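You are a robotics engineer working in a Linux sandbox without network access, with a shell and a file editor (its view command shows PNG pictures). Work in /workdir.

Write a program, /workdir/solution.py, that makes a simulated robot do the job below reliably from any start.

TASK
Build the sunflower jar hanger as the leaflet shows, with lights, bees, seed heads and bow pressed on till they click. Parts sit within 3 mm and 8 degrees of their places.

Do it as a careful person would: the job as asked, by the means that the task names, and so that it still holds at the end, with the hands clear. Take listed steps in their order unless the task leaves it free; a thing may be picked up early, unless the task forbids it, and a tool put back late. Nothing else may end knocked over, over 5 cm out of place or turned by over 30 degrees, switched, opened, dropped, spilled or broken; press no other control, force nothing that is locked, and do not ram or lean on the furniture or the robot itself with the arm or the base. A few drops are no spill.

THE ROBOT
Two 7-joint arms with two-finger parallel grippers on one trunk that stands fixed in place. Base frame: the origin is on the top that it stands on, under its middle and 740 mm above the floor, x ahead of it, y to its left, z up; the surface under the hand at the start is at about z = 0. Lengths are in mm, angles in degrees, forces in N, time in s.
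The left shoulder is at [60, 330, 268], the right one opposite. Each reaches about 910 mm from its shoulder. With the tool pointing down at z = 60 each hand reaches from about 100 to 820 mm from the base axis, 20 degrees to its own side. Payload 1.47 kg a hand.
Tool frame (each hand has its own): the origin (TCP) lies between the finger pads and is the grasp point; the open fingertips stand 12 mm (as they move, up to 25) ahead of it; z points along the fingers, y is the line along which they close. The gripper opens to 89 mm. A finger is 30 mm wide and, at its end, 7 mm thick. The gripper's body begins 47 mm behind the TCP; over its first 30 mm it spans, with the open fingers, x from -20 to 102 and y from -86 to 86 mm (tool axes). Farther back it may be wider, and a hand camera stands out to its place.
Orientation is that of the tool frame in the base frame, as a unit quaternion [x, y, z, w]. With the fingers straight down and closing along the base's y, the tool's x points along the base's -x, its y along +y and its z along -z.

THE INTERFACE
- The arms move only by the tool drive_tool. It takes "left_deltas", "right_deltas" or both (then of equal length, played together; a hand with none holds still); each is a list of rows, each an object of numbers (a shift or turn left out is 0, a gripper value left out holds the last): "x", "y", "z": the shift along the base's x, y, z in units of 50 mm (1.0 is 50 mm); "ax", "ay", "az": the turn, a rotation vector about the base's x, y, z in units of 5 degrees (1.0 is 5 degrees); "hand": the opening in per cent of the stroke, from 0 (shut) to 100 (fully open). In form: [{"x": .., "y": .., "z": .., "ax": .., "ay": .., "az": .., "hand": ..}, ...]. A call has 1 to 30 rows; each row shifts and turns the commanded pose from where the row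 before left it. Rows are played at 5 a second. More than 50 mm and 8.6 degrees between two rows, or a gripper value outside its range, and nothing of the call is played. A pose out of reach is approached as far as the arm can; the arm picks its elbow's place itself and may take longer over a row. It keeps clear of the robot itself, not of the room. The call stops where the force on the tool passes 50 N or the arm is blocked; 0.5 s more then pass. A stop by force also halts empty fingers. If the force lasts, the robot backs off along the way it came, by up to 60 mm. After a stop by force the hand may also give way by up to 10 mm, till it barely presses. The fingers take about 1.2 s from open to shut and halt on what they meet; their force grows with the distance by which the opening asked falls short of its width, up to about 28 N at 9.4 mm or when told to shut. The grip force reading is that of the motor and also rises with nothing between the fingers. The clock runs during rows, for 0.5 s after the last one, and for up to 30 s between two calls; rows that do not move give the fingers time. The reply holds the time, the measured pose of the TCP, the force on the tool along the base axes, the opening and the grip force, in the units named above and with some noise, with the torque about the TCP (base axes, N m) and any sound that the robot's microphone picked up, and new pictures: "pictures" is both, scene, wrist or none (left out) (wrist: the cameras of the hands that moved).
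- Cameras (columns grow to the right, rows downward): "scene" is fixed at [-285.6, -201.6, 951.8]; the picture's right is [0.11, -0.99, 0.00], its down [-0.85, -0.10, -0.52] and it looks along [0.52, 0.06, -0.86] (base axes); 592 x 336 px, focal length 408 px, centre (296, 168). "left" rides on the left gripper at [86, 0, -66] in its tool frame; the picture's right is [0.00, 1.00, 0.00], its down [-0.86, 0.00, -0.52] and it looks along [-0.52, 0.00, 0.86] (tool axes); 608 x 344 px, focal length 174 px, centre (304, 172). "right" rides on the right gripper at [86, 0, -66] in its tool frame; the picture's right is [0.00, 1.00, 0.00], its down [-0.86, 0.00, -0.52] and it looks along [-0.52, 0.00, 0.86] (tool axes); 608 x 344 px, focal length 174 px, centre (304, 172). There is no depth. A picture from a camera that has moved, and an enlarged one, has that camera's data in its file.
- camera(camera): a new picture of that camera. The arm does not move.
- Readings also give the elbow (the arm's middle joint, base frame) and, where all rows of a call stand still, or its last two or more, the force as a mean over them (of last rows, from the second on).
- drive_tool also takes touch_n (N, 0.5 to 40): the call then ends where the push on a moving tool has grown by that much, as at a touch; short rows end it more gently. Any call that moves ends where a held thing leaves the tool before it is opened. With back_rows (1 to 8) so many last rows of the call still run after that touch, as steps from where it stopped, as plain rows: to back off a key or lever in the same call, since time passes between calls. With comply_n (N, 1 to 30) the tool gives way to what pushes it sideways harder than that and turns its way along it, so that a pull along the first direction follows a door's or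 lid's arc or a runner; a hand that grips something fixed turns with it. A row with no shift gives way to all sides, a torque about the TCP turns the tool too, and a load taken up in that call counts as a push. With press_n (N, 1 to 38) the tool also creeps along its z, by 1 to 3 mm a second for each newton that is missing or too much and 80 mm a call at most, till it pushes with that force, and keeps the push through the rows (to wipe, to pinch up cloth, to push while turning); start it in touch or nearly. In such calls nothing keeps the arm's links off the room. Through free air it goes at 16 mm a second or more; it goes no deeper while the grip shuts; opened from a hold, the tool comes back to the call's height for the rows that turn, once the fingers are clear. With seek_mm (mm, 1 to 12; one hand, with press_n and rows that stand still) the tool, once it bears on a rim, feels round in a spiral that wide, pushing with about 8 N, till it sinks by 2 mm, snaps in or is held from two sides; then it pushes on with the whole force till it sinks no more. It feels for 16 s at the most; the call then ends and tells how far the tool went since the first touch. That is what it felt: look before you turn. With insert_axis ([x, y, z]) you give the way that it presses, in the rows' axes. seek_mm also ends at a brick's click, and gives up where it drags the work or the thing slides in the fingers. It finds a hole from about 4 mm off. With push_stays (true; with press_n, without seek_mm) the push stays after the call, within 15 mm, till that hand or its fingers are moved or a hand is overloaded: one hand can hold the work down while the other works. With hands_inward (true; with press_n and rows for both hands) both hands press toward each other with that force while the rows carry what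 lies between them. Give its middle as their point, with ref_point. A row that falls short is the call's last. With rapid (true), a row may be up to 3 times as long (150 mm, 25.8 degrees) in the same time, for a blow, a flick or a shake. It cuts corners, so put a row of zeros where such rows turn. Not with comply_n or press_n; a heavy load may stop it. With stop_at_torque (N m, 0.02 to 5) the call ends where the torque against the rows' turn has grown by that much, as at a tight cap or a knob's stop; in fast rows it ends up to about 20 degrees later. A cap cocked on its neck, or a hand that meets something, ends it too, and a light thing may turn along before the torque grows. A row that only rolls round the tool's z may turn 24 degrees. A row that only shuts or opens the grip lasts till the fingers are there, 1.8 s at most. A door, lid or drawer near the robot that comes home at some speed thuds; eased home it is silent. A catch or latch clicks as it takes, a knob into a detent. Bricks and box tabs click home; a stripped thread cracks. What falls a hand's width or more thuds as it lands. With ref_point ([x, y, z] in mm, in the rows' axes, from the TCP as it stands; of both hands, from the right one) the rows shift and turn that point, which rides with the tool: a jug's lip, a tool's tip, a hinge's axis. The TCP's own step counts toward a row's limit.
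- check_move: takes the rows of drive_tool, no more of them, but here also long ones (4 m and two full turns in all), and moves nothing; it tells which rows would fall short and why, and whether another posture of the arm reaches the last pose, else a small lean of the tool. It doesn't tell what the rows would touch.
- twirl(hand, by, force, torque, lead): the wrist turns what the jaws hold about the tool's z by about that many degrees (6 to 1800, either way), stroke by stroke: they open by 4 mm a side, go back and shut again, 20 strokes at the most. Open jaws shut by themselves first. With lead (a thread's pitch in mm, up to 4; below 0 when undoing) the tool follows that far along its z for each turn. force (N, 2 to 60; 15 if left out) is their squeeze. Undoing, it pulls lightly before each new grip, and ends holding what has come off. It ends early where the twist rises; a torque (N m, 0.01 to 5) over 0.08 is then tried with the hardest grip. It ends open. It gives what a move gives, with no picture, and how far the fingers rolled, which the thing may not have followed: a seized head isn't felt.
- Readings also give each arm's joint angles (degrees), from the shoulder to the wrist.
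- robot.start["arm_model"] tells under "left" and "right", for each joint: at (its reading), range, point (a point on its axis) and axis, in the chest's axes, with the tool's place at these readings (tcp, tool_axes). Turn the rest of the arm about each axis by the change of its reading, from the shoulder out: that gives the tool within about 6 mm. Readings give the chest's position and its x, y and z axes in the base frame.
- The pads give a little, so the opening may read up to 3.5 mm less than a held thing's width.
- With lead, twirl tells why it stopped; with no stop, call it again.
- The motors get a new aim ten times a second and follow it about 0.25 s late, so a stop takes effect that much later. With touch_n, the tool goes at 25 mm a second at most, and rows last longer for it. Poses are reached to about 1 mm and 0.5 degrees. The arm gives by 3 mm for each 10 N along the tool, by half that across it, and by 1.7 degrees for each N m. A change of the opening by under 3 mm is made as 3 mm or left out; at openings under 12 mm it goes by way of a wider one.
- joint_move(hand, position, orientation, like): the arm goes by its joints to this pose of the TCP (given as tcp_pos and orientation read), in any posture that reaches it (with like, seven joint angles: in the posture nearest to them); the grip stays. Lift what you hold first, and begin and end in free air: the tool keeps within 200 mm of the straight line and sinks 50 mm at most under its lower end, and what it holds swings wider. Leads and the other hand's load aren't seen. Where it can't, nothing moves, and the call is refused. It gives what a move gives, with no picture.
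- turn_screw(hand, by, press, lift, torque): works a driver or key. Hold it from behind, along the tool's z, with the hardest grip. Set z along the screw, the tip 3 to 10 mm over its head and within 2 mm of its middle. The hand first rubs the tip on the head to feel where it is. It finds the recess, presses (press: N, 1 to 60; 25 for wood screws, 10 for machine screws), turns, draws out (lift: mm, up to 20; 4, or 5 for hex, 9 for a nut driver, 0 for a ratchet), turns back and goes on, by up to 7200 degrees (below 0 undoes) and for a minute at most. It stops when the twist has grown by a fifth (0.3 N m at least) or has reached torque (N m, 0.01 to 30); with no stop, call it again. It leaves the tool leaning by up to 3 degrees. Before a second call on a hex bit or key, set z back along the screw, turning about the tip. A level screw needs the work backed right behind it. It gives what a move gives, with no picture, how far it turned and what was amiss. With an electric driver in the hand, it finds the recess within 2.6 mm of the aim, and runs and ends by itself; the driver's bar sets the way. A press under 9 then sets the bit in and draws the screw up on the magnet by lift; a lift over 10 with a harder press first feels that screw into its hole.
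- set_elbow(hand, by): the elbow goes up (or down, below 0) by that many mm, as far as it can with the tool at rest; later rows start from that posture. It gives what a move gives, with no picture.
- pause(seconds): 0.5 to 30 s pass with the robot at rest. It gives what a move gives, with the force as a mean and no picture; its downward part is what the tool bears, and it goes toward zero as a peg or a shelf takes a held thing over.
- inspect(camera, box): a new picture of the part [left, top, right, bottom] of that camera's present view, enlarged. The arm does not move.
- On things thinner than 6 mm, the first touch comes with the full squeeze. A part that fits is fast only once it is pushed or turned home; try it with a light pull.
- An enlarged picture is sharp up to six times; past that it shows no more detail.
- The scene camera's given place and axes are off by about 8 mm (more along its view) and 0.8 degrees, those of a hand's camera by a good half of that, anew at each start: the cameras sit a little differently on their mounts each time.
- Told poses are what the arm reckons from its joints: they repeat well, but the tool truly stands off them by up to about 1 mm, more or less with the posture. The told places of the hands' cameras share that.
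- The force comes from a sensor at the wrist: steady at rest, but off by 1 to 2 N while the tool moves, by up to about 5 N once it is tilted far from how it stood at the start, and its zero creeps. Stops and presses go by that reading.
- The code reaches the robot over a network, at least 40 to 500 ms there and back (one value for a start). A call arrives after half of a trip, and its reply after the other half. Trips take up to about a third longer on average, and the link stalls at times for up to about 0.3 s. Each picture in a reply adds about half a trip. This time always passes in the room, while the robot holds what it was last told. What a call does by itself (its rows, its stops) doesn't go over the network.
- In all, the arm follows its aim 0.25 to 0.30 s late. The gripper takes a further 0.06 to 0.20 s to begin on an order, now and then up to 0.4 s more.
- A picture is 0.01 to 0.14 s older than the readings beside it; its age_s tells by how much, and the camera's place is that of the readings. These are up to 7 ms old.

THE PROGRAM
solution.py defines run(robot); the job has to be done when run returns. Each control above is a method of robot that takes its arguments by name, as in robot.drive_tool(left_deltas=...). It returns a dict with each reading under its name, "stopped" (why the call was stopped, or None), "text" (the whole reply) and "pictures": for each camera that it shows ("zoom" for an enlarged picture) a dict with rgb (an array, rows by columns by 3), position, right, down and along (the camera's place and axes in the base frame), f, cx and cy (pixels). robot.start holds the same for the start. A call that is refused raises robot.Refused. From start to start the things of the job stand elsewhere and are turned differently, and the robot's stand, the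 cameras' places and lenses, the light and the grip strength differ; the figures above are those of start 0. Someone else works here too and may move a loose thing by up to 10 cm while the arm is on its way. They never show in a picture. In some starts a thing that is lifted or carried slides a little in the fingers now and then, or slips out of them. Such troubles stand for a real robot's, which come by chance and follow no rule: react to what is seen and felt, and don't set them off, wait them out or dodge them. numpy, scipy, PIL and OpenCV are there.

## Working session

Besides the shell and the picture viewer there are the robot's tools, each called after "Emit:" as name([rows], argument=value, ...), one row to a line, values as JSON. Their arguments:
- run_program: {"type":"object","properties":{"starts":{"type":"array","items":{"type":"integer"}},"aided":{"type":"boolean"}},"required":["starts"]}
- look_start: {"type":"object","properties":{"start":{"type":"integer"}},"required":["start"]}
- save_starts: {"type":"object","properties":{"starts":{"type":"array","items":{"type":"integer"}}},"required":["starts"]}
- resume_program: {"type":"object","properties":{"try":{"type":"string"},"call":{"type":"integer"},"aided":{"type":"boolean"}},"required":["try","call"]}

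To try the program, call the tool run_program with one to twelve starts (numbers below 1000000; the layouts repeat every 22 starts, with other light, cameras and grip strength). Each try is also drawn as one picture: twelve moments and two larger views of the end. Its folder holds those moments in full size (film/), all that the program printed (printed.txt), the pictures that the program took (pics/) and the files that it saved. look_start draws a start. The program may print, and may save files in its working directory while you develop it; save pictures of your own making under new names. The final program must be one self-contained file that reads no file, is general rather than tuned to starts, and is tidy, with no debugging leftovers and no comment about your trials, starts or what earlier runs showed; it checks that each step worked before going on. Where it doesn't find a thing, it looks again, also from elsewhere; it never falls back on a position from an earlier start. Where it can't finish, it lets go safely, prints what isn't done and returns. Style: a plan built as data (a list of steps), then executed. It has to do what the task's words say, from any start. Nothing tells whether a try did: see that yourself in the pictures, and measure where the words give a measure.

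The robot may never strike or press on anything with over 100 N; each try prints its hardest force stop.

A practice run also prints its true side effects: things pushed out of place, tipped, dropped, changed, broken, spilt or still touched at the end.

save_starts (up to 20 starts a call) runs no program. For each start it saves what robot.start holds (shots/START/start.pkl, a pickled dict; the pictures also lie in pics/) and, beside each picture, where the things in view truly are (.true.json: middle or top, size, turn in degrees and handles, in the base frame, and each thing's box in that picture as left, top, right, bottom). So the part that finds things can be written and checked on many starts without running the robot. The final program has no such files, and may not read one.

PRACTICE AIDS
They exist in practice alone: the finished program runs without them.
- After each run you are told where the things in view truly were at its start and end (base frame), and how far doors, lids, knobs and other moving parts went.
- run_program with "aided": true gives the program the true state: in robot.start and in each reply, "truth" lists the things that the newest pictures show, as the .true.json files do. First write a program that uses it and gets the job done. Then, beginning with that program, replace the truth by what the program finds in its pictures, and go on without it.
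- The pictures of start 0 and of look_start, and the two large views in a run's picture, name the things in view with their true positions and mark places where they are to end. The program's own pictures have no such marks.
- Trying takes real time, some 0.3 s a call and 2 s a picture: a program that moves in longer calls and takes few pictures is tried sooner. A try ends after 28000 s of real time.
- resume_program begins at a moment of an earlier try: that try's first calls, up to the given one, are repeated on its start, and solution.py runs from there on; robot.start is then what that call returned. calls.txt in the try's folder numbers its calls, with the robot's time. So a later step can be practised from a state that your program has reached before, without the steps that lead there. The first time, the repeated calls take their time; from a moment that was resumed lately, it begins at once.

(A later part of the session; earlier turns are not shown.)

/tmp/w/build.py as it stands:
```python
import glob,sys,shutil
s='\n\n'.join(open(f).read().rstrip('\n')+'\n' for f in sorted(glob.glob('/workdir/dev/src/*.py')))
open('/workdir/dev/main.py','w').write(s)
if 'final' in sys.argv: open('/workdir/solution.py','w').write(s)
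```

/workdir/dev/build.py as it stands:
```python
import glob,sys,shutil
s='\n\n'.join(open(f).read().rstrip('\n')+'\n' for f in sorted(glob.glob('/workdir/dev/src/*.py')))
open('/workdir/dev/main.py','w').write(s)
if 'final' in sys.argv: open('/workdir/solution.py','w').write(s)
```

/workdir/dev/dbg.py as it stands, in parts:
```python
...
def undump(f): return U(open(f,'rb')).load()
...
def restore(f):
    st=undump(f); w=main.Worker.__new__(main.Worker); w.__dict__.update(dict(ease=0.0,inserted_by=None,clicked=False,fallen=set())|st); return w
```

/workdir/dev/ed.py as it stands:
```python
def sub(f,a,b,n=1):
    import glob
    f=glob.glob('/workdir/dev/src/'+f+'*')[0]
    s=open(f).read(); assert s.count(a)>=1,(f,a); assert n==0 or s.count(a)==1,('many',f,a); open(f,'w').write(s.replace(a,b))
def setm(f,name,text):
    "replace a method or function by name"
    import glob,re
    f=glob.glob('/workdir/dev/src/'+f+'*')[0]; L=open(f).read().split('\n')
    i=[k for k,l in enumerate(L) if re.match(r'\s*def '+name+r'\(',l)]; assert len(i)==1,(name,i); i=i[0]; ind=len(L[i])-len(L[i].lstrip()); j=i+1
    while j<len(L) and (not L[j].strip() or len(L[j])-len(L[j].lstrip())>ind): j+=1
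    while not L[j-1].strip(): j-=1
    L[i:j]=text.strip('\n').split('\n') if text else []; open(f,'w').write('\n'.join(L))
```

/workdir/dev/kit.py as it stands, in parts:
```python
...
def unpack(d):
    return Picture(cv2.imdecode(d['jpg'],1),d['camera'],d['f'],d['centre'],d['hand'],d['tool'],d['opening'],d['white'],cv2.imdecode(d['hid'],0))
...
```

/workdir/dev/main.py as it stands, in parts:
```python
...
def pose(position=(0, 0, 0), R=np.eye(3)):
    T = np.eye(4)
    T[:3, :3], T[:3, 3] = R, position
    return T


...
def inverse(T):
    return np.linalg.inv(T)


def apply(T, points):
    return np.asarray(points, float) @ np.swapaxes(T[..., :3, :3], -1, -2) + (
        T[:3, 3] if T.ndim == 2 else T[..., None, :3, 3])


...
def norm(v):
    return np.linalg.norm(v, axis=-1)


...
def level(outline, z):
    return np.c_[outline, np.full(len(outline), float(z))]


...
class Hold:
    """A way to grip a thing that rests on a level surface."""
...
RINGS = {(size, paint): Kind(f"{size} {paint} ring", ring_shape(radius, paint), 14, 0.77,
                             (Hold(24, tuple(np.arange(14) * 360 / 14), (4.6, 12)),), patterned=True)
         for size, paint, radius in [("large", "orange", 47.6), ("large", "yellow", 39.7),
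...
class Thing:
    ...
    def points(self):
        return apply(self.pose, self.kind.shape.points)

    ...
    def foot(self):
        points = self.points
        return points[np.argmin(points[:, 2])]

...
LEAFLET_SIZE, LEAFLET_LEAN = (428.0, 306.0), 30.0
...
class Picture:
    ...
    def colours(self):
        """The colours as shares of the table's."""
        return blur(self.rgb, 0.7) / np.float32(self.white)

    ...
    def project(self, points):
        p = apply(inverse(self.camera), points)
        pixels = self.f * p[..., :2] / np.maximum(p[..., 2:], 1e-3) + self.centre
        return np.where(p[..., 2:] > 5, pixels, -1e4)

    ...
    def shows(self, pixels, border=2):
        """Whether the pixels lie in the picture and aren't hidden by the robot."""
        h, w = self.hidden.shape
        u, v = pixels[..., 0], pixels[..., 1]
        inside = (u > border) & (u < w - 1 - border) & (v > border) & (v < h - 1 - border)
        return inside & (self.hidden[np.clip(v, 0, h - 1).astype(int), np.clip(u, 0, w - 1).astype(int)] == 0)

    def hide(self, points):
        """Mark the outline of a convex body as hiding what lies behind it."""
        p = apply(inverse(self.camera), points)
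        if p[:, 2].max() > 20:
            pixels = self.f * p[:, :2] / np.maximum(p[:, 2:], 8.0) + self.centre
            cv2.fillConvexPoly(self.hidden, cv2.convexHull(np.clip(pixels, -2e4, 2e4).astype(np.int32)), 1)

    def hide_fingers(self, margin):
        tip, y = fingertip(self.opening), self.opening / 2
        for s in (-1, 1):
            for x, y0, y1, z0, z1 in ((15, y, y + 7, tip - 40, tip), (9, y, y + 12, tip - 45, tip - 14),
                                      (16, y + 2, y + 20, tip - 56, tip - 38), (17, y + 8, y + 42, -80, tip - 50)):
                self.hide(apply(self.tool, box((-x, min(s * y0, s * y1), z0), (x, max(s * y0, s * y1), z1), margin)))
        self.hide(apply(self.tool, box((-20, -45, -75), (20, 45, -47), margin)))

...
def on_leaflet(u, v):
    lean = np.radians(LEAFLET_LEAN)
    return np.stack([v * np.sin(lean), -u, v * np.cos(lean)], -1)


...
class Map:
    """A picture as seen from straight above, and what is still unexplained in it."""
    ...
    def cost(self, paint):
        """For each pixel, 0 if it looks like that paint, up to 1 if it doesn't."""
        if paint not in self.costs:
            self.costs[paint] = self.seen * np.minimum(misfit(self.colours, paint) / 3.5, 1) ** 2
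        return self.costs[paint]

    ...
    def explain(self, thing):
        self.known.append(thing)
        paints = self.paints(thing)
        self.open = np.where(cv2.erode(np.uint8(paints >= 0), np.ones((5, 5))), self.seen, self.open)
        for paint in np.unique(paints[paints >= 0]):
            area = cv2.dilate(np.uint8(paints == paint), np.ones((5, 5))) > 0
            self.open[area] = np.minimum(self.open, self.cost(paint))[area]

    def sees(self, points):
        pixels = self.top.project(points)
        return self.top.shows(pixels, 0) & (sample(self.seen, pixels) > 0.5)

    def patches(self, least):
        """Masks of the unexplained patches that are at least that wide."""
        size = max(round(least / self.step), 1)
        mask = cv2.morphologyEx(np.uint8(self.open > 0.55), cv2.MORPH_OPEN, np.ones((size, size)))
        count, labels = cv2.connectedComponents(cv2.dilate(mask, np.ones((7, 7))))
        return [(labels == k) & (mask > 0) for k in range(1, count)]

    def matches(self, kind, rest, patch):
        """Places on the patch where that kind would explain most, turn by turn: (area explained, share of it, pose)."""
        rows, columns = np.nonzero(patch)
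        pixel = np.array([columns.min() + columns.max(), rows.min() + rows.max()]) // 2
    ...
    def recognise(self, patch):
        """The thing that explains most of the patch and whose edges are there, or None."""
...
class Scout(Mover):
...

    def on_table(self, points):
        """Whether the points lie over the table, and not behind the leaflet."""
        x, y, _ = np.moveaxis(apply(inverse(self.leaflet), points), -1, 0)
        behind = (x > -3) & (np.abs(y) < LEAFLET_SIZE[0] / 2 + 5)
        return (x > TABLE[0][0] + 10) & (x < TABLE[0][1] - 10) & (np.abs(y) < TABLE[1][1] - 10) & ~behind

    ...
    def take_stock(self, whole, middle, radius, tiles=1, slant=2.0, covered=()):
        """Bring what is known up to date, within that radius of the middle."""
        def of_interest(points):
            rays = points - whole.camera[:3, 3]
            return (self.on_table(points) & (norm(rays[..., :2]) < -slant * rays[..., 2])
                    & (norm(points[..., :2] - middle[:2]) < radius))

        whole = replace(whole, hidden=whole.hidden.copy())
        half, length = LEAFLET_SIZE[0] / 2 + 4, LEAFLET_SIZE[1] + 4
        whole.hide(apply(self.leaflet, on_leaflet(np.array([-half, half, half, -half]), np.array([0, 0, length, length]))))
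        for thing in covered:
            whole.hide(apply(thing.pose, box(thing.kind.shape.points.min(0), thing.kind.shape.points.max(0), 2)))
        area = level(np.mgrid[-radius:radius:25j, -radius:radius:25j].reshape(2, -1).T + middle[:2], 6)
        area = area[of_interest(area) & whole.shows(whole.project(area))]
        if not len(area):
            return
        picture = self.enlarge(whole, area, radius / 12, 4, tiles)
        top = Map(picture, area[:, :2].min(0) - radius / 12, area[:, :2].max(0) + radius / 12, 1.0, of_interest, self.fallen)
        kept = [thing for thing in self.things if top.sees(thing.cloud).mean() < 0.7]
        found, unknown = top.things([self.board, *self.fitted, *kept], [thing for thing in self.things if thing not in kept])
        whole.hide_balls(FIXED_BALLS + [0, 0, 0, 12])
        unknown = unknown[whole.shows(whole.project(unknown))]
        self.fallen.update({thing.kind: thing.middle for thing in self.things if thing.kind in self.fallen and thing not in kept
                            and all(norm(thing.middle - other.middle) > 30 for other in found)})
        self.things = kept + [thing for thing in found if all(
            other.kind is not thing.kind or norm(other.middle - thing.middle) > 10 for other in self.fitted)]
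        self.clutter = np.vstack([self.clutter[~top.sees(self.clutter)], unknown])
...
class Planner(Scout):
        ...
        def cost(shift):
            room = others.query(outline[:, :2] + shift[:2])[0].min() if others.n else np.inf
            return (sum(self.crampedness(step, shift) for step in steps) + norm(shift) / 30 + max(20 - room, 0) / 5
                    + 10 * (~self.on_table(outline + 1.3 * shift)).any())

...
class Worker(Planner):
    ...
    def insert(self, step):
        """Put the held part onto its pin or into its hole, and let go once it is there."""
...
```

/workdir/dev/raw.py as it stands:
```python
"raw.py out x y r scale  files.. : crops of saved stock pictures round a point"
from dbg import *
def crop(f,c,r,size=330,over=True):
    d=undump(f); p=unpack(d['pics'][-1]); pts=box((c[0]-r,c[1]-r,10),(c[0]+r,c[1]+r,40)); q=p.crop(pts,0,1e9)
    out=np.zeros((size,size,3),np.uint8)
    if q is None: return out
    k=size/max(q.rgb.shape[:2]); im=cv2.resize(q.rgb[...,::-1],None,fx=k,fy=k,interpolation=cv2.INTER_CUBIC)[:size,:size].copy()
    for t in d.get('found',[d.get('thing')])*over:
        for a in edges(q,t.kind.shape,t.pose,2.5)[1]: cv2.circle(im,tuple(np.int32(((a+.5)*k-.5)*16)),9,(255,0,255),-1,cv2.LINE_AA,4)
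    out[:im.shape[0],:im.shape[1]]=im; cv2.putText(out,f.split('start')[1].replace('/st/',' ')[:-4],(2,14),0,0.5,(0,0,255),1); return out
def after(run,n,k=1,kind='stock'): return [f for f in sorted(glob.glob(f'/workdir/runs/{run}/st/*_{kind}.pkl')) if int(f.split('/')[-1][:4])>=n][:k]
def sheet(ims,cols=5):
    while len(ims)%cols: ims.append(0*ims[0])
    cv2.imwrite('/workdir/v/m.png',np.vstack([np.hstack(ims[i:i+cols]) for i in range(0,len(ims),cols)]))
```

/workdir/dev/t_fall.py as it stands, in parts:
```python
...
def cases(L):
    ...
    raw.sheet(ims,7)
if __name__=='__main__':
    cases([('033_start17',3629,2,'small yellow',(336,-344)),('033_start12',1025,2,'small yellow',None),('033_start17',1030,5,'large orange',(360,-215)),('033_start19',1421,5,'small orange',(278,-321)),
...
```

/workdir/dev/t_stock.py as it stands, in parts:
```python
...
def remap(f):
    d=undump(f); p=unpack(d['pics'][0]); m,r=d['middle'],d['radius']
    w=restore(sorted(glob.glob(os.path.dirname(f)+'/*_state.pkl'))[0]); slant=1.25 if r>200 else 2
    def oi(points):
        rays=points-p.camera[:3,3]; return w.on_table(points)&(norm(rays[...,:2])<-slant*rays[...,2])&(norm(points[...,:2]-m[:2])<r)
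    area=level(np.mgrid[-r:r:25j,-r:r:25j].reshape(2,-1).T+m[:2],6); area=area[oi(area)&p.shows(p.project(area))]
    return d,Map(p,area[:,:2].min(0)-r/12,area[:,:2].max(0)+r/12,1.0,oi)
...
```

```bash
cd /workdir/dev; cat src/40_picture.py | sed -n 1,125p; cat src/45_fit.py
```

```text
# ---------------------------------------------------------------- pictures

@dataclass
class Picture:
    """A picture with its camera's pose (x right, y down, z along the view)."""
    rgb: np.ndarray
    camera: np.ndarray
    f: float
    centre: np.ndarray
    hand: str = None
    tool: np.ndarray = None
    opening: float = STROKE
    white: np.ndarray = None
    hidden: np.ndarray = None
    gloom: float = 1.0  # share of the usual light that may be left in the shadows

    def __post_init__(self):
        if self.hidden is None:
            self.hidden = np.zeros(self.rgb.shape[:2], np.uint8)

    @cached_property
    def colours(self):
        """The colours as shares of the table's."""
        return blur(self.rgb, 0.7) / np.float32(self.white)

    def crop(self, points, margin, finest):
        """The part round the points, with no more than finest pixels per mm; None if it shows none of them."""
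        pixels = self.project(points)
        ahead = pixels[:, 0] > -1e4
        if not ahead.any():
            return None
        scale = np.median(self.scale(points[ahead]))
        low = np.maximum(pixels[ahead].min(0) - margin * scale - 8, 0).astype(int)
        high = np.minimum(pixels[ahead].max(0) + margin * scale + 8, self.hidden.shape[::-1]).astype(int)
        k = min(finest / scale, 1.0)
        if (high - low).min() * k < 12:
            return None
        rgb, hidden = (cv2.resize(a[low[1]:high[1], low[0]:high[0]], None, fx=k, fy=k, interpolation=how)
                       for a, how in ((self.rgb, cv2.INTER_AREA), (self.hidden, cv2.INTER_NEAREST)))
        return replace(self, rgb=rgb, hidden=hidden, f=self.f * k, centre=(self.centre - low + 0.5) * k - 0.5)

    def from_above(self, low, high, z=6.0, step=1.0):
        """The same view as a map of the level z between two corners, with step mm to the pixel."""
        eye, size = self.camera[:3, 3], np.int32((np.asarray(high) - low) / step)
        top = replace(self, camera=pose(eye, about(0, 180.0)), f=(eye[2] - z) / step,
                      centre=np.array([eye[0] - low[0], high[1] - eye[1]]) / step)
        source = self.crop(top.at_height(box((0, 0, 0), (*size, 0))[:, :2], z), 1e4, 2 / step) or self
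        warp = source.matrix() @ inverse(top.matrix())
        top.rgb, top.hidden = (cv2.warpPerspective(a, warp, size, flags=how | cv2.WARP_INVERSE_MAP, borderValue=1)
                               for a, how in ((source.rgb, cv2.INTER_LINEAR), (source.hidden, cv2.INTER_NEAREST)))
        return top

    def matrix(self):
        """Turns a direction in the base's axes into a pixel."""
        return np.array([[self.f, 0, self.centre[0]], [0, self.f, self.centre[1]], [0, 0, 1]]) @ self.camera[:3, :3].T

    def project(self, points):
        p = apply(inverse(self.camera), points)
        pixels = self.f * p[..., :2] / np.maximum(p[..., 2:], 1e-3) + self.centre
        return np.where(p[..., 2:] > 5, pixels, -1e4)

    def rays(self, pixels):
        d = (np.asarray(pixels, float) - self.centre) / self.f
        return np.concatenate([d, np.ones(d.shape[:-1] + (1,))], -1) @ self.camera[:3, :3].T

    def at_height(self, pixels, z):
        d, eye = self.rays(pixels), self.camera[:3, 3]
        return eye + d * (z - eye[2]) / np.minimum(d[..., 2:], -1e-3)

    def scale(self, points):
        """Pixels per mm at these points."""
        return self.f / np.maximum(apply(inverse(self.camera), points)[..., 2], 10.0)

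    def shows(self, pixels, border=2):
        """Whether the pixels lie in the picture and aren't hidden by the robot."""
        h, w = self.hidden.shape
        u, v = pixels[..., 0], pixels[..., 1]
        inside = (u > border) & (u < w - 1 - border) & (v > border) & (v < h - 1 - border)
        return inside & (self.hidden[np.clip(v, 0, h - 1).astype(int), np.clip(u, 0, w - 1).astype(int)] == 0)

    def hide(self, points):
        """Mark the outline of a convex body as hiding what lies behind it."""
        p = apply(inverse(self.camera), points)
        if p[:, 2].max() > 20:
            pixels = self.f * p[:, :2] / np.maximum(p[:, 2:], 8.0) + self.centre
            cv2.fillConvexPoly(self.hidden, cv2.convexHull(np.clip(pixels, -2e4, 2e4).astype(np.int32)), 1)

    def hide_fingers(self, margin):
        tip, y = fingertip(self.opening), self.opening / 2
        for s in (-1, 1):
            for x, y0, y1, z0, z1 in ((15, y, y + 7, tip - 40, tip), (9, y, y + 12, tip - 45, tip - 14),
                                      (16, y + 2, y + 20, tip - 56, tip - 38), (17, y + 8, y + 42, -80, tip - 50)):
                self.hide(apply(self.tool, box((-x, min(s * y0, s * y1), z0), (x, max(s * y0, s * y1), z1), margin)))
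        self.hide(apply(self.tool, box((-20, -45, -75), (20, 45, -47), margin)))

    def hide_balls(self, balls):
        for ball in balls:
            self.hide(ball[:3] + ball[3] * SPHERE)


def box(low, high, margin=0.0):
    return np.array([[x, y, z] for x in (low[0] - margin, high[0] + margin)
                     for y in (low[1] - margin, high[1] + margin) for z in (low[2] - margin, high[2] + margin)], float)


SPHERE = unit(np.array([[x, y, z] for x in (-1, 0, 1) for y in (-1, 0, 1) for z in (-1, 0, 1) if x or y or z], float))


def sample(image, pixels):
    """The image's values at these pixels, whatever the shape of their array."""
    grid = np.float32(pixels).reshape(-1, 2)
    padded = np.resize(grid, (len(grid) // 1024 + 1, 1024, 2))
    values = cv2.remap(image, padded, None, cv2.INTER_LINEAR, borderMode=cv2.BORDER_REPLICATE)
    return values.reshape((-1,) + image.shape[2:])[:len(grid)].reshape(pixels.shape[:-1] + image.shape[2:])


def blur(image, sigma):
    return cv2.GaussianBlur(np.float32(image), (0, 0), max(sigma, 0.1))


def smooth(image, sigma):
    """A wide blur, done at a quarter of the size."""
    small = cv2.resize(np.float32(image), None, fx=0.25, fy=0.25, interpolation=cv2.INTER_AREA)
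    return cv2.resize(blur(small, sigma / 4), image.shape[1::-1])

# ---------------------------------------------------------------- matching shapes to pictures

def misfit(colours, paint, gloom=1.0):
    """How far colours lie from what a paint (given by its number) may look like, in standard deviations."""
    nominal, (low, high, scatter) = PALETTE[paint, :3], np.moveaxis(PALETTE[paint, 3:], -1, 0)
    shade = np.clip((colours * nominal).sum(-1) / (nominal ** 2).sum(-1), gloom * low, high)
    return norm(colours - shade[..., None] * nominal) / scatter


def draw(picture, shape, T):
    """The number of the piece that each pixel shows (-1 for none), and the corners of each piece's outline."""
    pixels = np.float32(picture.project(apply(T, shape.points)))
    labels, outlines = np.full(picture.hidden.shape, -1, np.int16), {}
    eye = apply(inverse(T), picture.camera[:3, 3])
    for k in np.lexsort((-norm(shape.middles - eye), shape.layers[:-1] * (1 if eye[2] > 0 else -1))).tolist():
        index = np.arange(shape.first[k], shape.first[k + 1])
        index = index[pixels[index, 0] > -1e4]
        if len(index) > 2:
            outlines[k] = index[cv2.convexHull(pixels[index], returnPoints=False)[:, 0]]
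            cv2.fillConvexPoly(labels, np.int32(np.round(pixels[outlines[k]] * 16)), k, shift=4)
    return labels, outlines


def edges(picture, shape, T, spacing=4.0):
    """Points on the shape's visible edges: place on the shape, pixel, outward normal, paint inside and outside."""
    labels, outlines = draw(picture, shape, T)
    corners, rows = picture.project(apply(T, shape.points)), [np.zeros((0, 6))]
    for k, index in outlines.items():
        index = np.r_[index, index[0]]
        sides = np.diff(corners[index], axis=0)
        run = np.r_[0, np.cumsum(np.minimum(norm(sides), 1500))]
        at = np.interp(np.arange(spacing / 2, run[-1], spacing), run, np.arange(len(run)))
        side, share = at.astype(int), at[:, None] % 1
        rows.append(np.c_[shape.points[index[side]] * (1 - share) + shape.points[index[side + 1]] * share,
                          unit(sides[side, ::-1] * [1, -1]), np.full(len(at), k)])
    rows = np.vstack(rows)
    pixels = picture.project(apply(T, rows[:, :3]))
    seen = picture.shows(pixels - 3 * rows[:, 3:5]) & picture.shows(pixels + 3 * rows[:, 3:5])
    points, normals, piece, pixels = rows[seen, :3], rows[seen, 3:5], rows[seen, 5].astype(int), pixels[seen]
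    inner, outer = (labels[tuple(np.int32(np.round(pixels + s * normals)).T[::-1])] for s in (-1.3, 2.0))
    keep = (inner == piece) & ((shape.paints[outer] != shape.paints[piece]) | (shape.layers[outer] != shape.layers[piece]))
    return points[keep], pixels[keep], normals[keep], shape.paints[piece[keep]], shape.paints[outer[keep]]


def edge_profiles(picture, pixels, normals, inside, outside, reach):
    """Along each normal: the places (pixels from the start) of steps in colour, and how well each suits the paints."""
    steps = np.arange(-reach - 3, reach + 4)
    line = pixels[:, None] + steps[:, None] * normals[:, None]
    colours = sample(picture.colours, line)
    step = norm(colours[:, 2:] - colours[:, :-2])
    before, here, after = step[:, 1:-3], step[:, 2:-2], step[:, 3:-1]
    places = steps[3:-3] + np.clip(0.5 * (before - after) / np.minimum(before - 2 * here + after, -1e-6), -0.5, 0.5)
    inner, outer = colours[:, 1:-5], colours[:, 5:-1]

    def suits(colours, paint):
        return 1 / (1 + (misfit(colours, paint[:, None], picture.gloom) / 3.5) ** 2)

    beyond = np.where(outside[:, None] < 0, 1.2 - 0.6 * suits(outer, inside), 0.3 + 0.7 * suits(outer, outside))
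    faint = 0.05 * (0.4 + norm(colours[:, 3:-3]))
    worth = here ** 2 / (here ** 2 + faint ** 2) * suits(inner, inside) * np.minimum(beyond, 1)
    return places, worth * (here >= before) * (here > after) * picture.shows(line[:, 3:-3])


def fit(pictures, shape, place, doubt, reaches=(4.0, 1.5, 0.7)):
    """Fit a shape's edges to pictures.

    place(x, picture) is the shape's pose for the unknowns x, which lie near 0 within about doubt.
    Returns x, and the share of the edges that were found.
    """
    doubt = np.asarray(doubt, float)
    x, found = np.zeros(len(doubt)), 0.0
    for reach in reaches:
        slopes, places, worths, blurs, bold = [], [], [], [], []
        for whole in pictures:
            T = place(x, whole)
            p = whole.crop(apply(T, shape.points), 2 * reach + 3, 7 / reach)
            points, pixels, normals, inside, outside = edges(p, shape, T) if p else [()] * 5
            if len(points) < 8:
                continue
            scale = p.scale(apply(T, points))[:, None]
            at, worth = edge_profiles(p, pixels, normals, inside, outside, 8)
            moved = np.array([p.project(apply(place(x + 0.01 * e, whole), points)) for e in np.eye(len(x))])
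            slopes.append(((moved - pixels) * normals).sum(-1).T / 0.01 / scale)
            places.append(at / scale)
            worths.append(worth)
            blurs.append(1 / scale)
            bold.append(np.where(inside == outside, 0.2, 1.0))
        if not slopes:
            return x, 0.0
        J, places, worths, pixel = (np.vstack(a) for a in (slopes, places, worths, blurs))
        dx, rows = np.zeros(len(x)), np.arange(len(J))
        for width in np.repeat([1.0, 0.5, 0.25], 3) * reach:
            width = np.maximum(width, pixel)
            weights = worths / (1 + ((places - (J @ dx)[:, None]) / width) ** 2) ** 2
            best = weights.argmax(1)
            w = weights[rows, best] / (pixel[:, 0] + 0.2) ** 2
            dx = np.linalg.solve(J.T * w @ J + np.diag(doubt ** -2), J.T * w @ places[rows, best] - x / doubt ** 2)
        x = x + dx
        found = np.average((worths * (np.abs(places - (J @ dx)[:, None]) < 0.25 + pixel)).max(1), weights=np.hstack(bold))
    return x, found
```

```bash
cd /workdir/dev; cp -r src /tmp/src_v3; grep -n "on_leaflet" -A4 src/*.py | head -30; python3 - <<'E'
from ed import *
sub('75','''    def on_table(self, points):
        """Whether the points lie over the table, and not behind the leaflet."""
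        x, y, _ = np.moveaxis(apply(inverse(self.leaflet), points), -1, 0)
        behind = (x > -3) & (np.abs(y) < LEAFLET_SIZE[0] / 2 + 5)
''','''    def on_table(self, points, past_foot=-3):
        """Whether the points lie over the table, and no farther than that behind the leaflet's foot."""
        x, y, _ = np.moveaxis(apply(inverse(self.leaflet), points), -1, 0)
        behind = (x > past_foot) & (np.abs(y) < LEAFLET_SIZE[0] / 2 + 5)
''')
sub('75','(self.on_table(points) & (norm(rays','(self.on_table(points, 30) & (norm(rays')
sub('75','''        half, length = LEAFLET_SIZE[0] / 2 + 4, LEAFLET_SIZE[1] + 4
        whole.hide(apply(self.leaflet, on_leaflet(np.array([-half, half, half, -half]), np.array([0, 0, length, length]))))
''','''        half, length = LEAFLET_SIZE[0] / 2 + 4, LEAFLET_SIZE[1] + 4
        sheet = apply(self.leaflet, on_leaflet(np.tile([-half, half], 3), np.repeat([3, 45, length], 2)))
        whole.hide(sheet[2:])  # a part may lie in front of the leaflet's lowest strip
''')
sub('75','''        kept = [thing for thing in self.things if top.sees''','''        top.ignore(sheet[:4])
        kept = [thing for thing in self.things if top.sees''')
sub('50','''    def sees(self, points):''','''    def ignore(self, points):
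        cv2.fillConvexPoly(self.open, cv2.convexHull(np.int32(self.top.project(points))), 0)

    def sees(self, points):''')
sub('10','''(Hold(24, tuple(np.arange(14) * 360 / 14), (4.6, 12)),), patterned=True)''','''(Hold(24, tuple(np.arange(14) * 360 / 14), (4.6, 12)),), deck=3, patterned=True)''')
E
python3 build.py; cat > t_foot.py <<'E'
from t_fall import *
import t_fall
def remap2(f):
    d=undump(f); p=unpack(d['pics'][0]); m,r=d['middle'],d['radius']
    w=restore(sorted(glob.glob(os.path.dirname(f)+'/*_state.pkl'))[0]); slant=1.25 if r>200 else 2
    half=LEAFLET_SIZE[0]/2+4; sheet=apply(w.leaflet,on_leaflet(np.tile([-half,half],3),np.repeat([3,45,310],2)))
    if int(f.split('runs/')[1][:3])<=41:
        e=replace(p,hidden=0*p.hidden); e.hide(apply(w.leaflet,on_leaflet(np.tile([-half-3,half+3],2),np.repeat([-4,45],2)))); p.hidden=p.hidden*(1-e.hidden); p.hide(sheet[2:]); p.hide_fingers(1.0)
    def oi(points):
        rays=points-p.camera[:3,3]; return w.on_table(points,30)&(norm(rays[...,:2])<-slant*rays[...,2])&(norm(points[...,:2]-m[:2])<r)
    area=level(np.mgrid[-r:r:25j,-r:r:25j].reshape(2,-1).T+m[:2],6); area=area[oi(area)&p.shows(p.project(area))]
    top=Map(p,area[:,:2].min(0)-r/12,area[:,:2].max(0)+r/12,1.0,oi); top.ignore(sheet[:4]); return d,top
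t_fall.remap=remap2
if __name__=='__main__':
    cases([('040_start3',1082,3,'light',(552,-88)),('040_start3',1284,3,'light',(552,-88)),('040_start5',1199,7,'light',(533,-185)),('040_start9',1240,8,'light',(534,-343)),('040_start1',1410,2,'light',(500,-198)),('040_start1',2378,5,'brown',(260,-265))])
E
python3 t_foot.py
```

```text
src/40_picture.py:139:def on_leaflet(u, v):
src/40_picture.py-140-    lean = np.radians(LEAFLET_LEAN)
src/40_picture.py-141-    return np.stack([v * np.sin(lean), -u, v * np.cos(lean)], -1)
src/40_picture.py-142-
src/40_picture.py-143-
--
src/40_picture.py:146:    middle = apply(flat(550, -100) if near is None else near, on_leaflet(0.0, 150.0))
src/40_picture.py-147-
src/40_picture.py-148-    def matcher(step):
src/40_picture.py-149-        u, v = np.meshgrid(np.arange(-208.0, 209, 2), np.arange(4.0, 303, 2))
src/40_picture.py-150-        ink = sum(dark * ((np.abs(u - a) < w) & (np.abs(v - b) < h)) for a, b, w, h, dark in LEAFLET_INK)
--
src/40_picture.py:152:        ink, points = blur(ink, step / 4)[pick].ravel(), on_leaflet(u[pick], v[pick]).reshape(-1, 3)
src/40_picture.py-153-        shades = []
src/40_picture.py-154-        for p in pictures:
src/40_picture.py-155-            red, sigma = np.log(p.rgb[..., 0] + 30.0), step / 2.5 * p.f / norm(middle - p.camera[:3, 3])
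src/40_picture.py-156-            shades.append(np.clip(blur(red, 6 * sigma + 8) - blur(red, sigma), -0.3, 0.4))
--
src/75_scout.py:116:        whole.hide(apply(self.leaflet, on_leaflet(np.array([-half, half, half, -half]), np.array([0, 0, length, length]))))
src/75_scout.py-117-        for thing in covered:
src/75_scout.py-118-            whole.hide(apply(thing.pose, box(thing.kind.shape.points.min(0), thing.kind.shape.points.max(0), 2)))
src/75_scout.py-119-        area = level(np.mgrid[-radius:radius:25j, -radius:radius:25j].reshape(2, -1).T + middle[:2], 6)
src/75_scout.py-120-        area = area[of_interest(area) & whole.shows(whole.project(area))]
040_start3/st/1082 5s [] T [([552.0, -88.0, 6.0], 89)]
040_start3/st/1095 1s [] T [([552.0, -88.0, 6.0], 89)]
040_start3/st/1111 5s [] T [([552.0, -88.0, 6.0], 89)]
040_start3/st/1284 5s [] T [([552.0, -88.0, 6.0], 89)]
040_start3/st/1299 4s [] T [([552.0, -88.0, 6.0], 89)]
040_start3/st/1315 5s [] T [([552.0, -88.0, 6.0], 89)]
040_start5/st/1199 6s [([529.0, -185.0, 7.0], 89)] T [([529.0, -184.0, 6.0], 89)]
040_start5/st/1205 0s [] T [([529.0, -184.0, 6.0], 89)]
040_start5/st/1219 4s [([529.0, -185.0, 7.0], 89)] T [([529.0, -184.0, 6.0], 89)]
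040_start5/st/1229 0s [] T [([529.0, -184.0, 6.0], 89)]
040_start5/st/1246 6s [([529.0, -185.0, 7.0], 89)] T [([529.0, -184.0, 6.0], 89)]
040_start5/st/1253 0s [] T [([529.0, -184.0, 6.0], 89)]
040_start5/st/1267 5s [([529.0, -185.0, 7.0], 89)] T [([529.0, -184.0, 6.0], 89)]
040_start9/st/1248 4s [([535.0, -341.0, 18.0], 148)] T [([534.0, -343.0, 16.0], 149)]
040_start9/st/1255 0s [([535.0, -343.0, 17.0], 149)] T [([534.0, -343.0, 16.0], 149)]
040_start9/st/1271 5s [] T [([534.0, -343.0, 16.0], 149)]
040_start9/st/1286 6s [] T [([534.0, -343.0, 16.0], 149)]
040_start9/st/1301 6s [([531.0, -340.0, 13.0], 69)] T [([534.0, -343.0, 16.0], 149)]
040_start9/st/1319 6s [([532.0, -340.0, 20.0], 108)] T [([534.0, -343.0, 16.0], 149)]
040_start9/st/1335 2s [([535.0, -339.0, 17.0], 150)] T [([534.0, -343.0, 16.0], 149)]
040_start9/st/1350 5s [([541.0, -345.0, 7.0], 89)] T [([534.0, -343.0, 16.0], 149)]
040_start1/st/1416 5s [([500.0, -198.0, 7.0], 89)] T [([500.0, -198.0, 6.0], 89)]
040_start1/st/1428 6s [] T [([500.0, -198.0, 6.0], 89)]
040_start1/st/2378 3s [] T []
040_start1/st/2393 1s [] T []
040_start1/st/2409 3s [] T []
040_start1/st/2426 5s [] T []
040_start1/st/2443 1s [] T []
```

View /workdir/v/m.png

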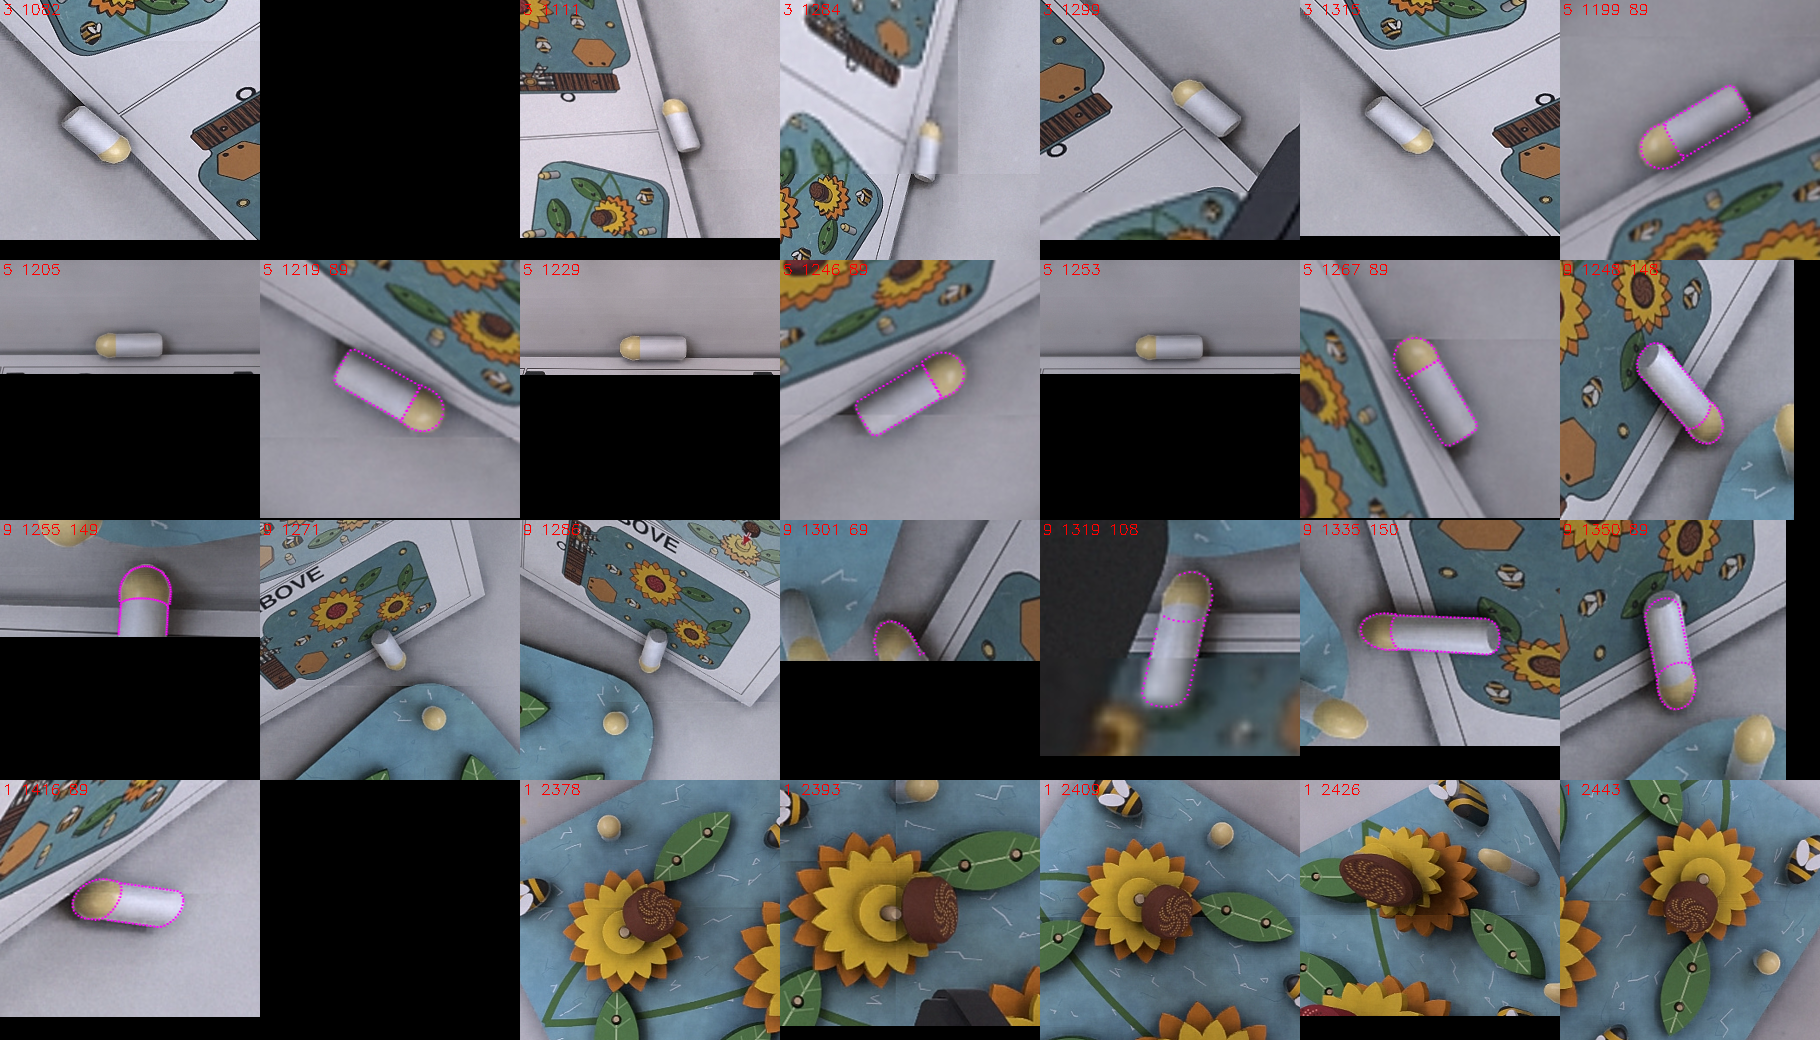

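```bash
cd /workdir/dev; cat > /tmp/t7.py <<'E'
import sys; sys.path.insert(0,'/workdir/dev')
from t_foot import *
ims=[]
for run,n,c,name in (('040_start3',1082,(552,-88,6),'light'),('040_start5',1205,(529,-185,6),'light'),('040_start9',1271,(534,-343,10),'light'),('040_start1',1428,(500,-198,6),'light'),('040_start1',2378,(260,-265,45),'brown'),('040_start1',2409,(260,-265,45),'brown')):
    f=raw.after(run,n)[0]; d,top=remap2(f); top.fallen=[k for k in LOOSE_KINDS if name in k.name]
    for o in d['others']: top.explain(o)
    u,v=np.int32(top.top.project(np.array(c,float))); 
    def cut(a): return cv2.resize(cv2.warpAffine(a,np.array([[1.,0,40-u],[0,1,40-v]]),(80,80)),None,fx=3,fy=3,interpolation=cv2.INTER_NEAREST)
    a=np.clip(top.colours[...,::-1]*150,0,255).astype(np.uint8); a[top.seen==0]//=3
    ims+=[cut(a),cut(cv2.cvtColor(np.uint8(top.open*255),cv2.COLOR_GRAY2BGR))]
    P=[p for p in top.patches(5) if p[max(v-18,0):v+18,max(u-18,0):u+18].any()]
    ob=top.best_fit; log=[]
    def bf(g,dd):
        r=ob(g,dd); log.append((r[0].kind.name,r1(r[0].middle,0),round(np.degrees(np.arccos(r[0].pose[2,2]))),'%.2f'%r[1])); return r
    top.best_fit=bf
    print(run,n,[p.sum() for p in P],[top.recognise(p) is not None for p in P],log)
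raw.sheet(ims,6)
E
python3 /tmp/t7.py
```

```text
040_start3 1082 [] [] []
040_start5 1205 [] [] []
040_start9 1271 [] [] []
040_start1 1428 [] [] []
040_start1 2378 [] [] []
040_start1 2409 [] [] []
```

View /workdir/v/m.png

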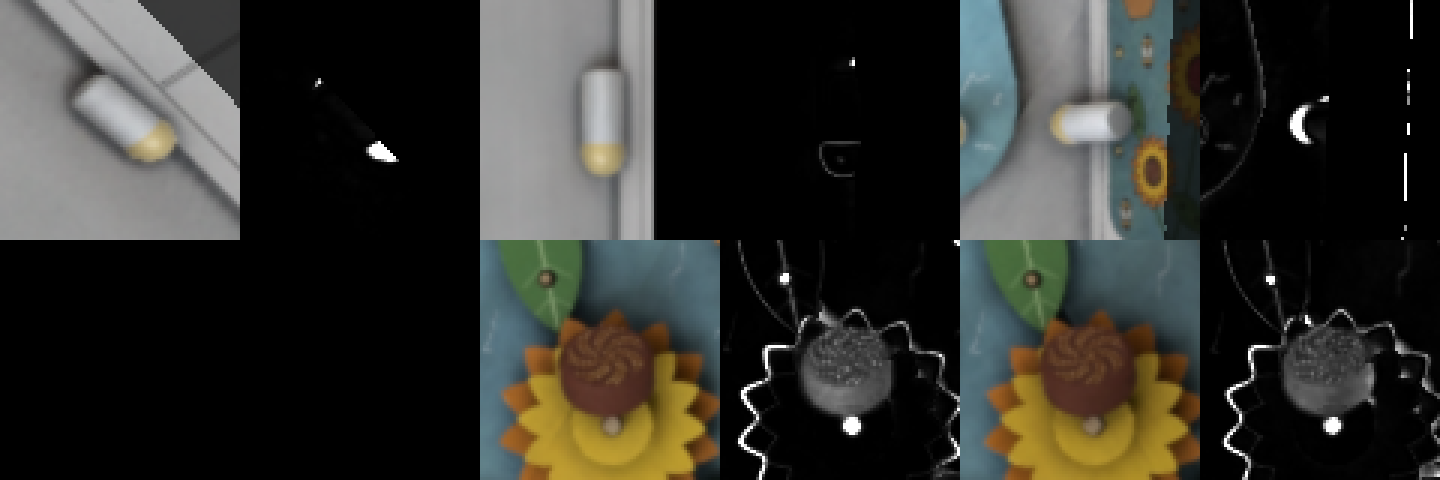

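```bash
cd /workdir/dev; python3 - <<'E'
from ed import *
sub('75','np.repeat([3, 45, length], 2)','np.repeat([11, 45, length], 2)')
setm('50','patches','''
    def patches(self, least):
        """Masks of the patches, at least that wide, that are unexplained or look more like a fallen part."""
        size = max(round(least / self.step), 1)
        paints = {paint for kind in self.fallen for paint in kind.shape.paints[:-1]}
        odd = np.any([self.open > 0.55] + [self.open - self.cost(paint) > 0.2 for paint in paints], 0)
        mask = cv2.morphologyEx(np.uint8(odd), cv2.MORPH_OPEN, np.ones((size, size)))
        count, labels = cv2.connectedComponents(cv2.dilate(mask, np.ones((7, 7))))
        return [(labels == k) & (mask > 0) for k in range(1, count)]
''')
E
python3 build.py; sed -i 's/np.repeat(\[3,45,310\],2)/np.repeat([11,45,310],2)/' t_foot.py; python3 t_foot.py; python3 /tmp/t7.py
```

```text
040_start3/st/1082 5s [([552.0, -86.0, 7.0], 89)] T [([552.0, -88.0, 6.0], 89)]
040_start3/st/1095 1s [] T [([552.0, -88.0, 6.0], 89)]
040_start3/st/1111 4s [([550.0, -87.0, 7.0], 89)] T [([552.0, -88.0, 6.0], 89)]
040_start3/st/1284 6s [] T [([552.0, -88.0, 6.0], 89)]
040_start3/st/1299 5s [([551.0, -86.0, 7.0], 89)] T [([552.0, -88.0, 6.0], 89)]
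040_start3/st/1315 5s [([552.0, -86.0, 7.0], 89)] T [([552.0, -88.0, 6.0], 89)]
040_start5/st/1199 6s [([529.0, -185.0, 7.0], 89)] T [([529.0, -184.0, 6.0], 89)]
040_start5/st/1205 0s [] T [([529.0, -184.0, 6.0], 89)]
040_start5/st/1219 4s [([529.0, -185.0, 7.0], 89)] T [([529.0, -184.0, 6.0], 89)]
040_start5/st/1229 0s [] T [([529.0, -184.0, 6.0], 89)]
040_start5/st/1246 5s [([529.0, -185.0, 7.0], 89)] T [([529.0, -184.0, 6.0], 89)]
040_start5/st/1253 0s [] T [([529.0, -184.0, 6.0], 89)]
040_start5/st/1267 5s [([529.0, -185.0, 7.0], 89)] T [([529.0, -184.0, 6.0], 89)]
040_start9/st/1248 5s [([535.0, -341.0, 19.0], 149)] T [([534.0, -343.0, 16.0], 149)]
040_start9/st/1255 0s [([534.0, -343.0, 17.0], 149)] T [([534.0, -343.0, 16.0], 149)]
040_start9/st/1271 5s [] T [([534.0, -343.0, 16.0], 149)]
040_start9/st/1286 6s [] T [([534.0, -343.0, 16.0], 149)]
040_start9/st/1301 7s [([530.0, -343.0, 15.0], 79)] T [([534.0, -343.0, 16.0], 149)]
040_start9/st/1319 7s [([533.0, -340.0, 19.0], 112)] T [([534.0, -343.0, 16.0], 149)]
040_start9/st/1335 2s [([534.0, -339.0, 18.0], 151)] T [([534.0, -343.0, 16.0], 149)]
040_start9/st/1350 6s [([541.0, -345.0, 7.0], 89)] T [([534.0, -343.0, 16.0], 149)]
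040_start1/st/1416 5s [([500.0, -198.0, 7.0], 89)] T [([500.0, -198.0, 6.0], 89)]
040_start1/st/1428 5s [] T [([500.0, -198.0, 6.0], 89)]
040_start1/st/2378 3s [([261.0, -267.0, 43.0], 0)] T []
040_start1/st/2393 2s [([262.0, -270.0, 51.0], 90)] T []
040_start1/st/2409 3s [] T []
040_start1/st/2426 5s [] T []
040_start1/st/2443 2s [] T []
040_start3 1082 [np.int64(124)] [True] [('light', [552.0, -86.0, 7.0], 89, '1.15'), ('light', [552.0, -86.0, 7.0], 87, '1.17'), ('light', [551.0, -87.0, 7.0], 87, '1.17'), ('light', [551.0, -87.0, 8.0], 86, '1.17')]
040_start5 1205 [] [] []
040_start9 1271 [] [] []
040_start1 1428 [] [] []
040_start1 2378 [np.int64(366)] [True] [('brown seed head', [262.0, -267.0, 46.0], 14, '0.76'), ('brown seed head', [261.0, -267.0, 43.0], 0, '0.76'), ('brown seed head', [262.0, -267.0, 49.0], 33, '0.70'), ('brown seed head', [261.0, -269.0, 52.0], 57, '0.67'), ('brown seed head', [261.0, -267.0, 46.0], 0, '0.76'), ('brown seed head', [261.0, -266.0, 46.0], 14, '0.78'), ('brown seed head', [262.0, -267.0, 47.0], 6, '0.76'), ('brown seed head', [261.0, -267.0, 47.0], 3, '0.71'), ('brown seed head', [262.0, -267.0, 47.0], 10, '0.77'), ('brown seed head', [262.0, -266.0, 46.0], 12, '0.78'), ('brown seed head', [261.0, -266.0, 46.0], 11, '0.77'), ('brown seed head', [261.0, -267.0, 46.0], 5, '0.79'), ('brown seed head', [261.0, -267.0, 42.0], 26, '0.71'), ('brown seed head', [262.0, -267.0, 42.0], 34, '0.72')]
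040_start1 2409 [np.int64(323)] [False] [('brown seed head', [262.0, -267.0, 50.0], 40, '0.68'), ('brown seed head', [262.0, -267.0, 43.0], 0, '0.69'), ('brown seed head', [262.0, -267.0, 49.0], 28, '0.66'), ('brown seed head', [262.0, -268.0, 51.0], 52, '0.65'), ('brown seed head', [262.0, -267.0, 46.0], 0, '0.67'), ('brown seed head', [262.0, -267.0, 51.0], 90, '0.43'), ('brown seed head', [261.0, -268.0, 45.0], 8, '0.66'), ('brown seed head', [262.0, -268.0, 45.0], 9, '0.69'), ('brown seed head', [262.0, -267.0, 45.0], 3, '0.72'), ('brown seed head', [262.0, -267.0, 52.0], 4, '0.64'), ('brown seed head', [262.0, -266.0, 49.0], 19, '0.63'), ('brown seed head', [262.0, -266.0, 47.0], 12, '0.70'), ('brown seed head', [262.0, -268.0, 47.0], 5, '0.68'), ('brown seed head', [261.0, -268.0, 46.0], 6, '0.64'), ('brown seed head', [262.0, -268.0, 46.0], 6, '0.66')]
```

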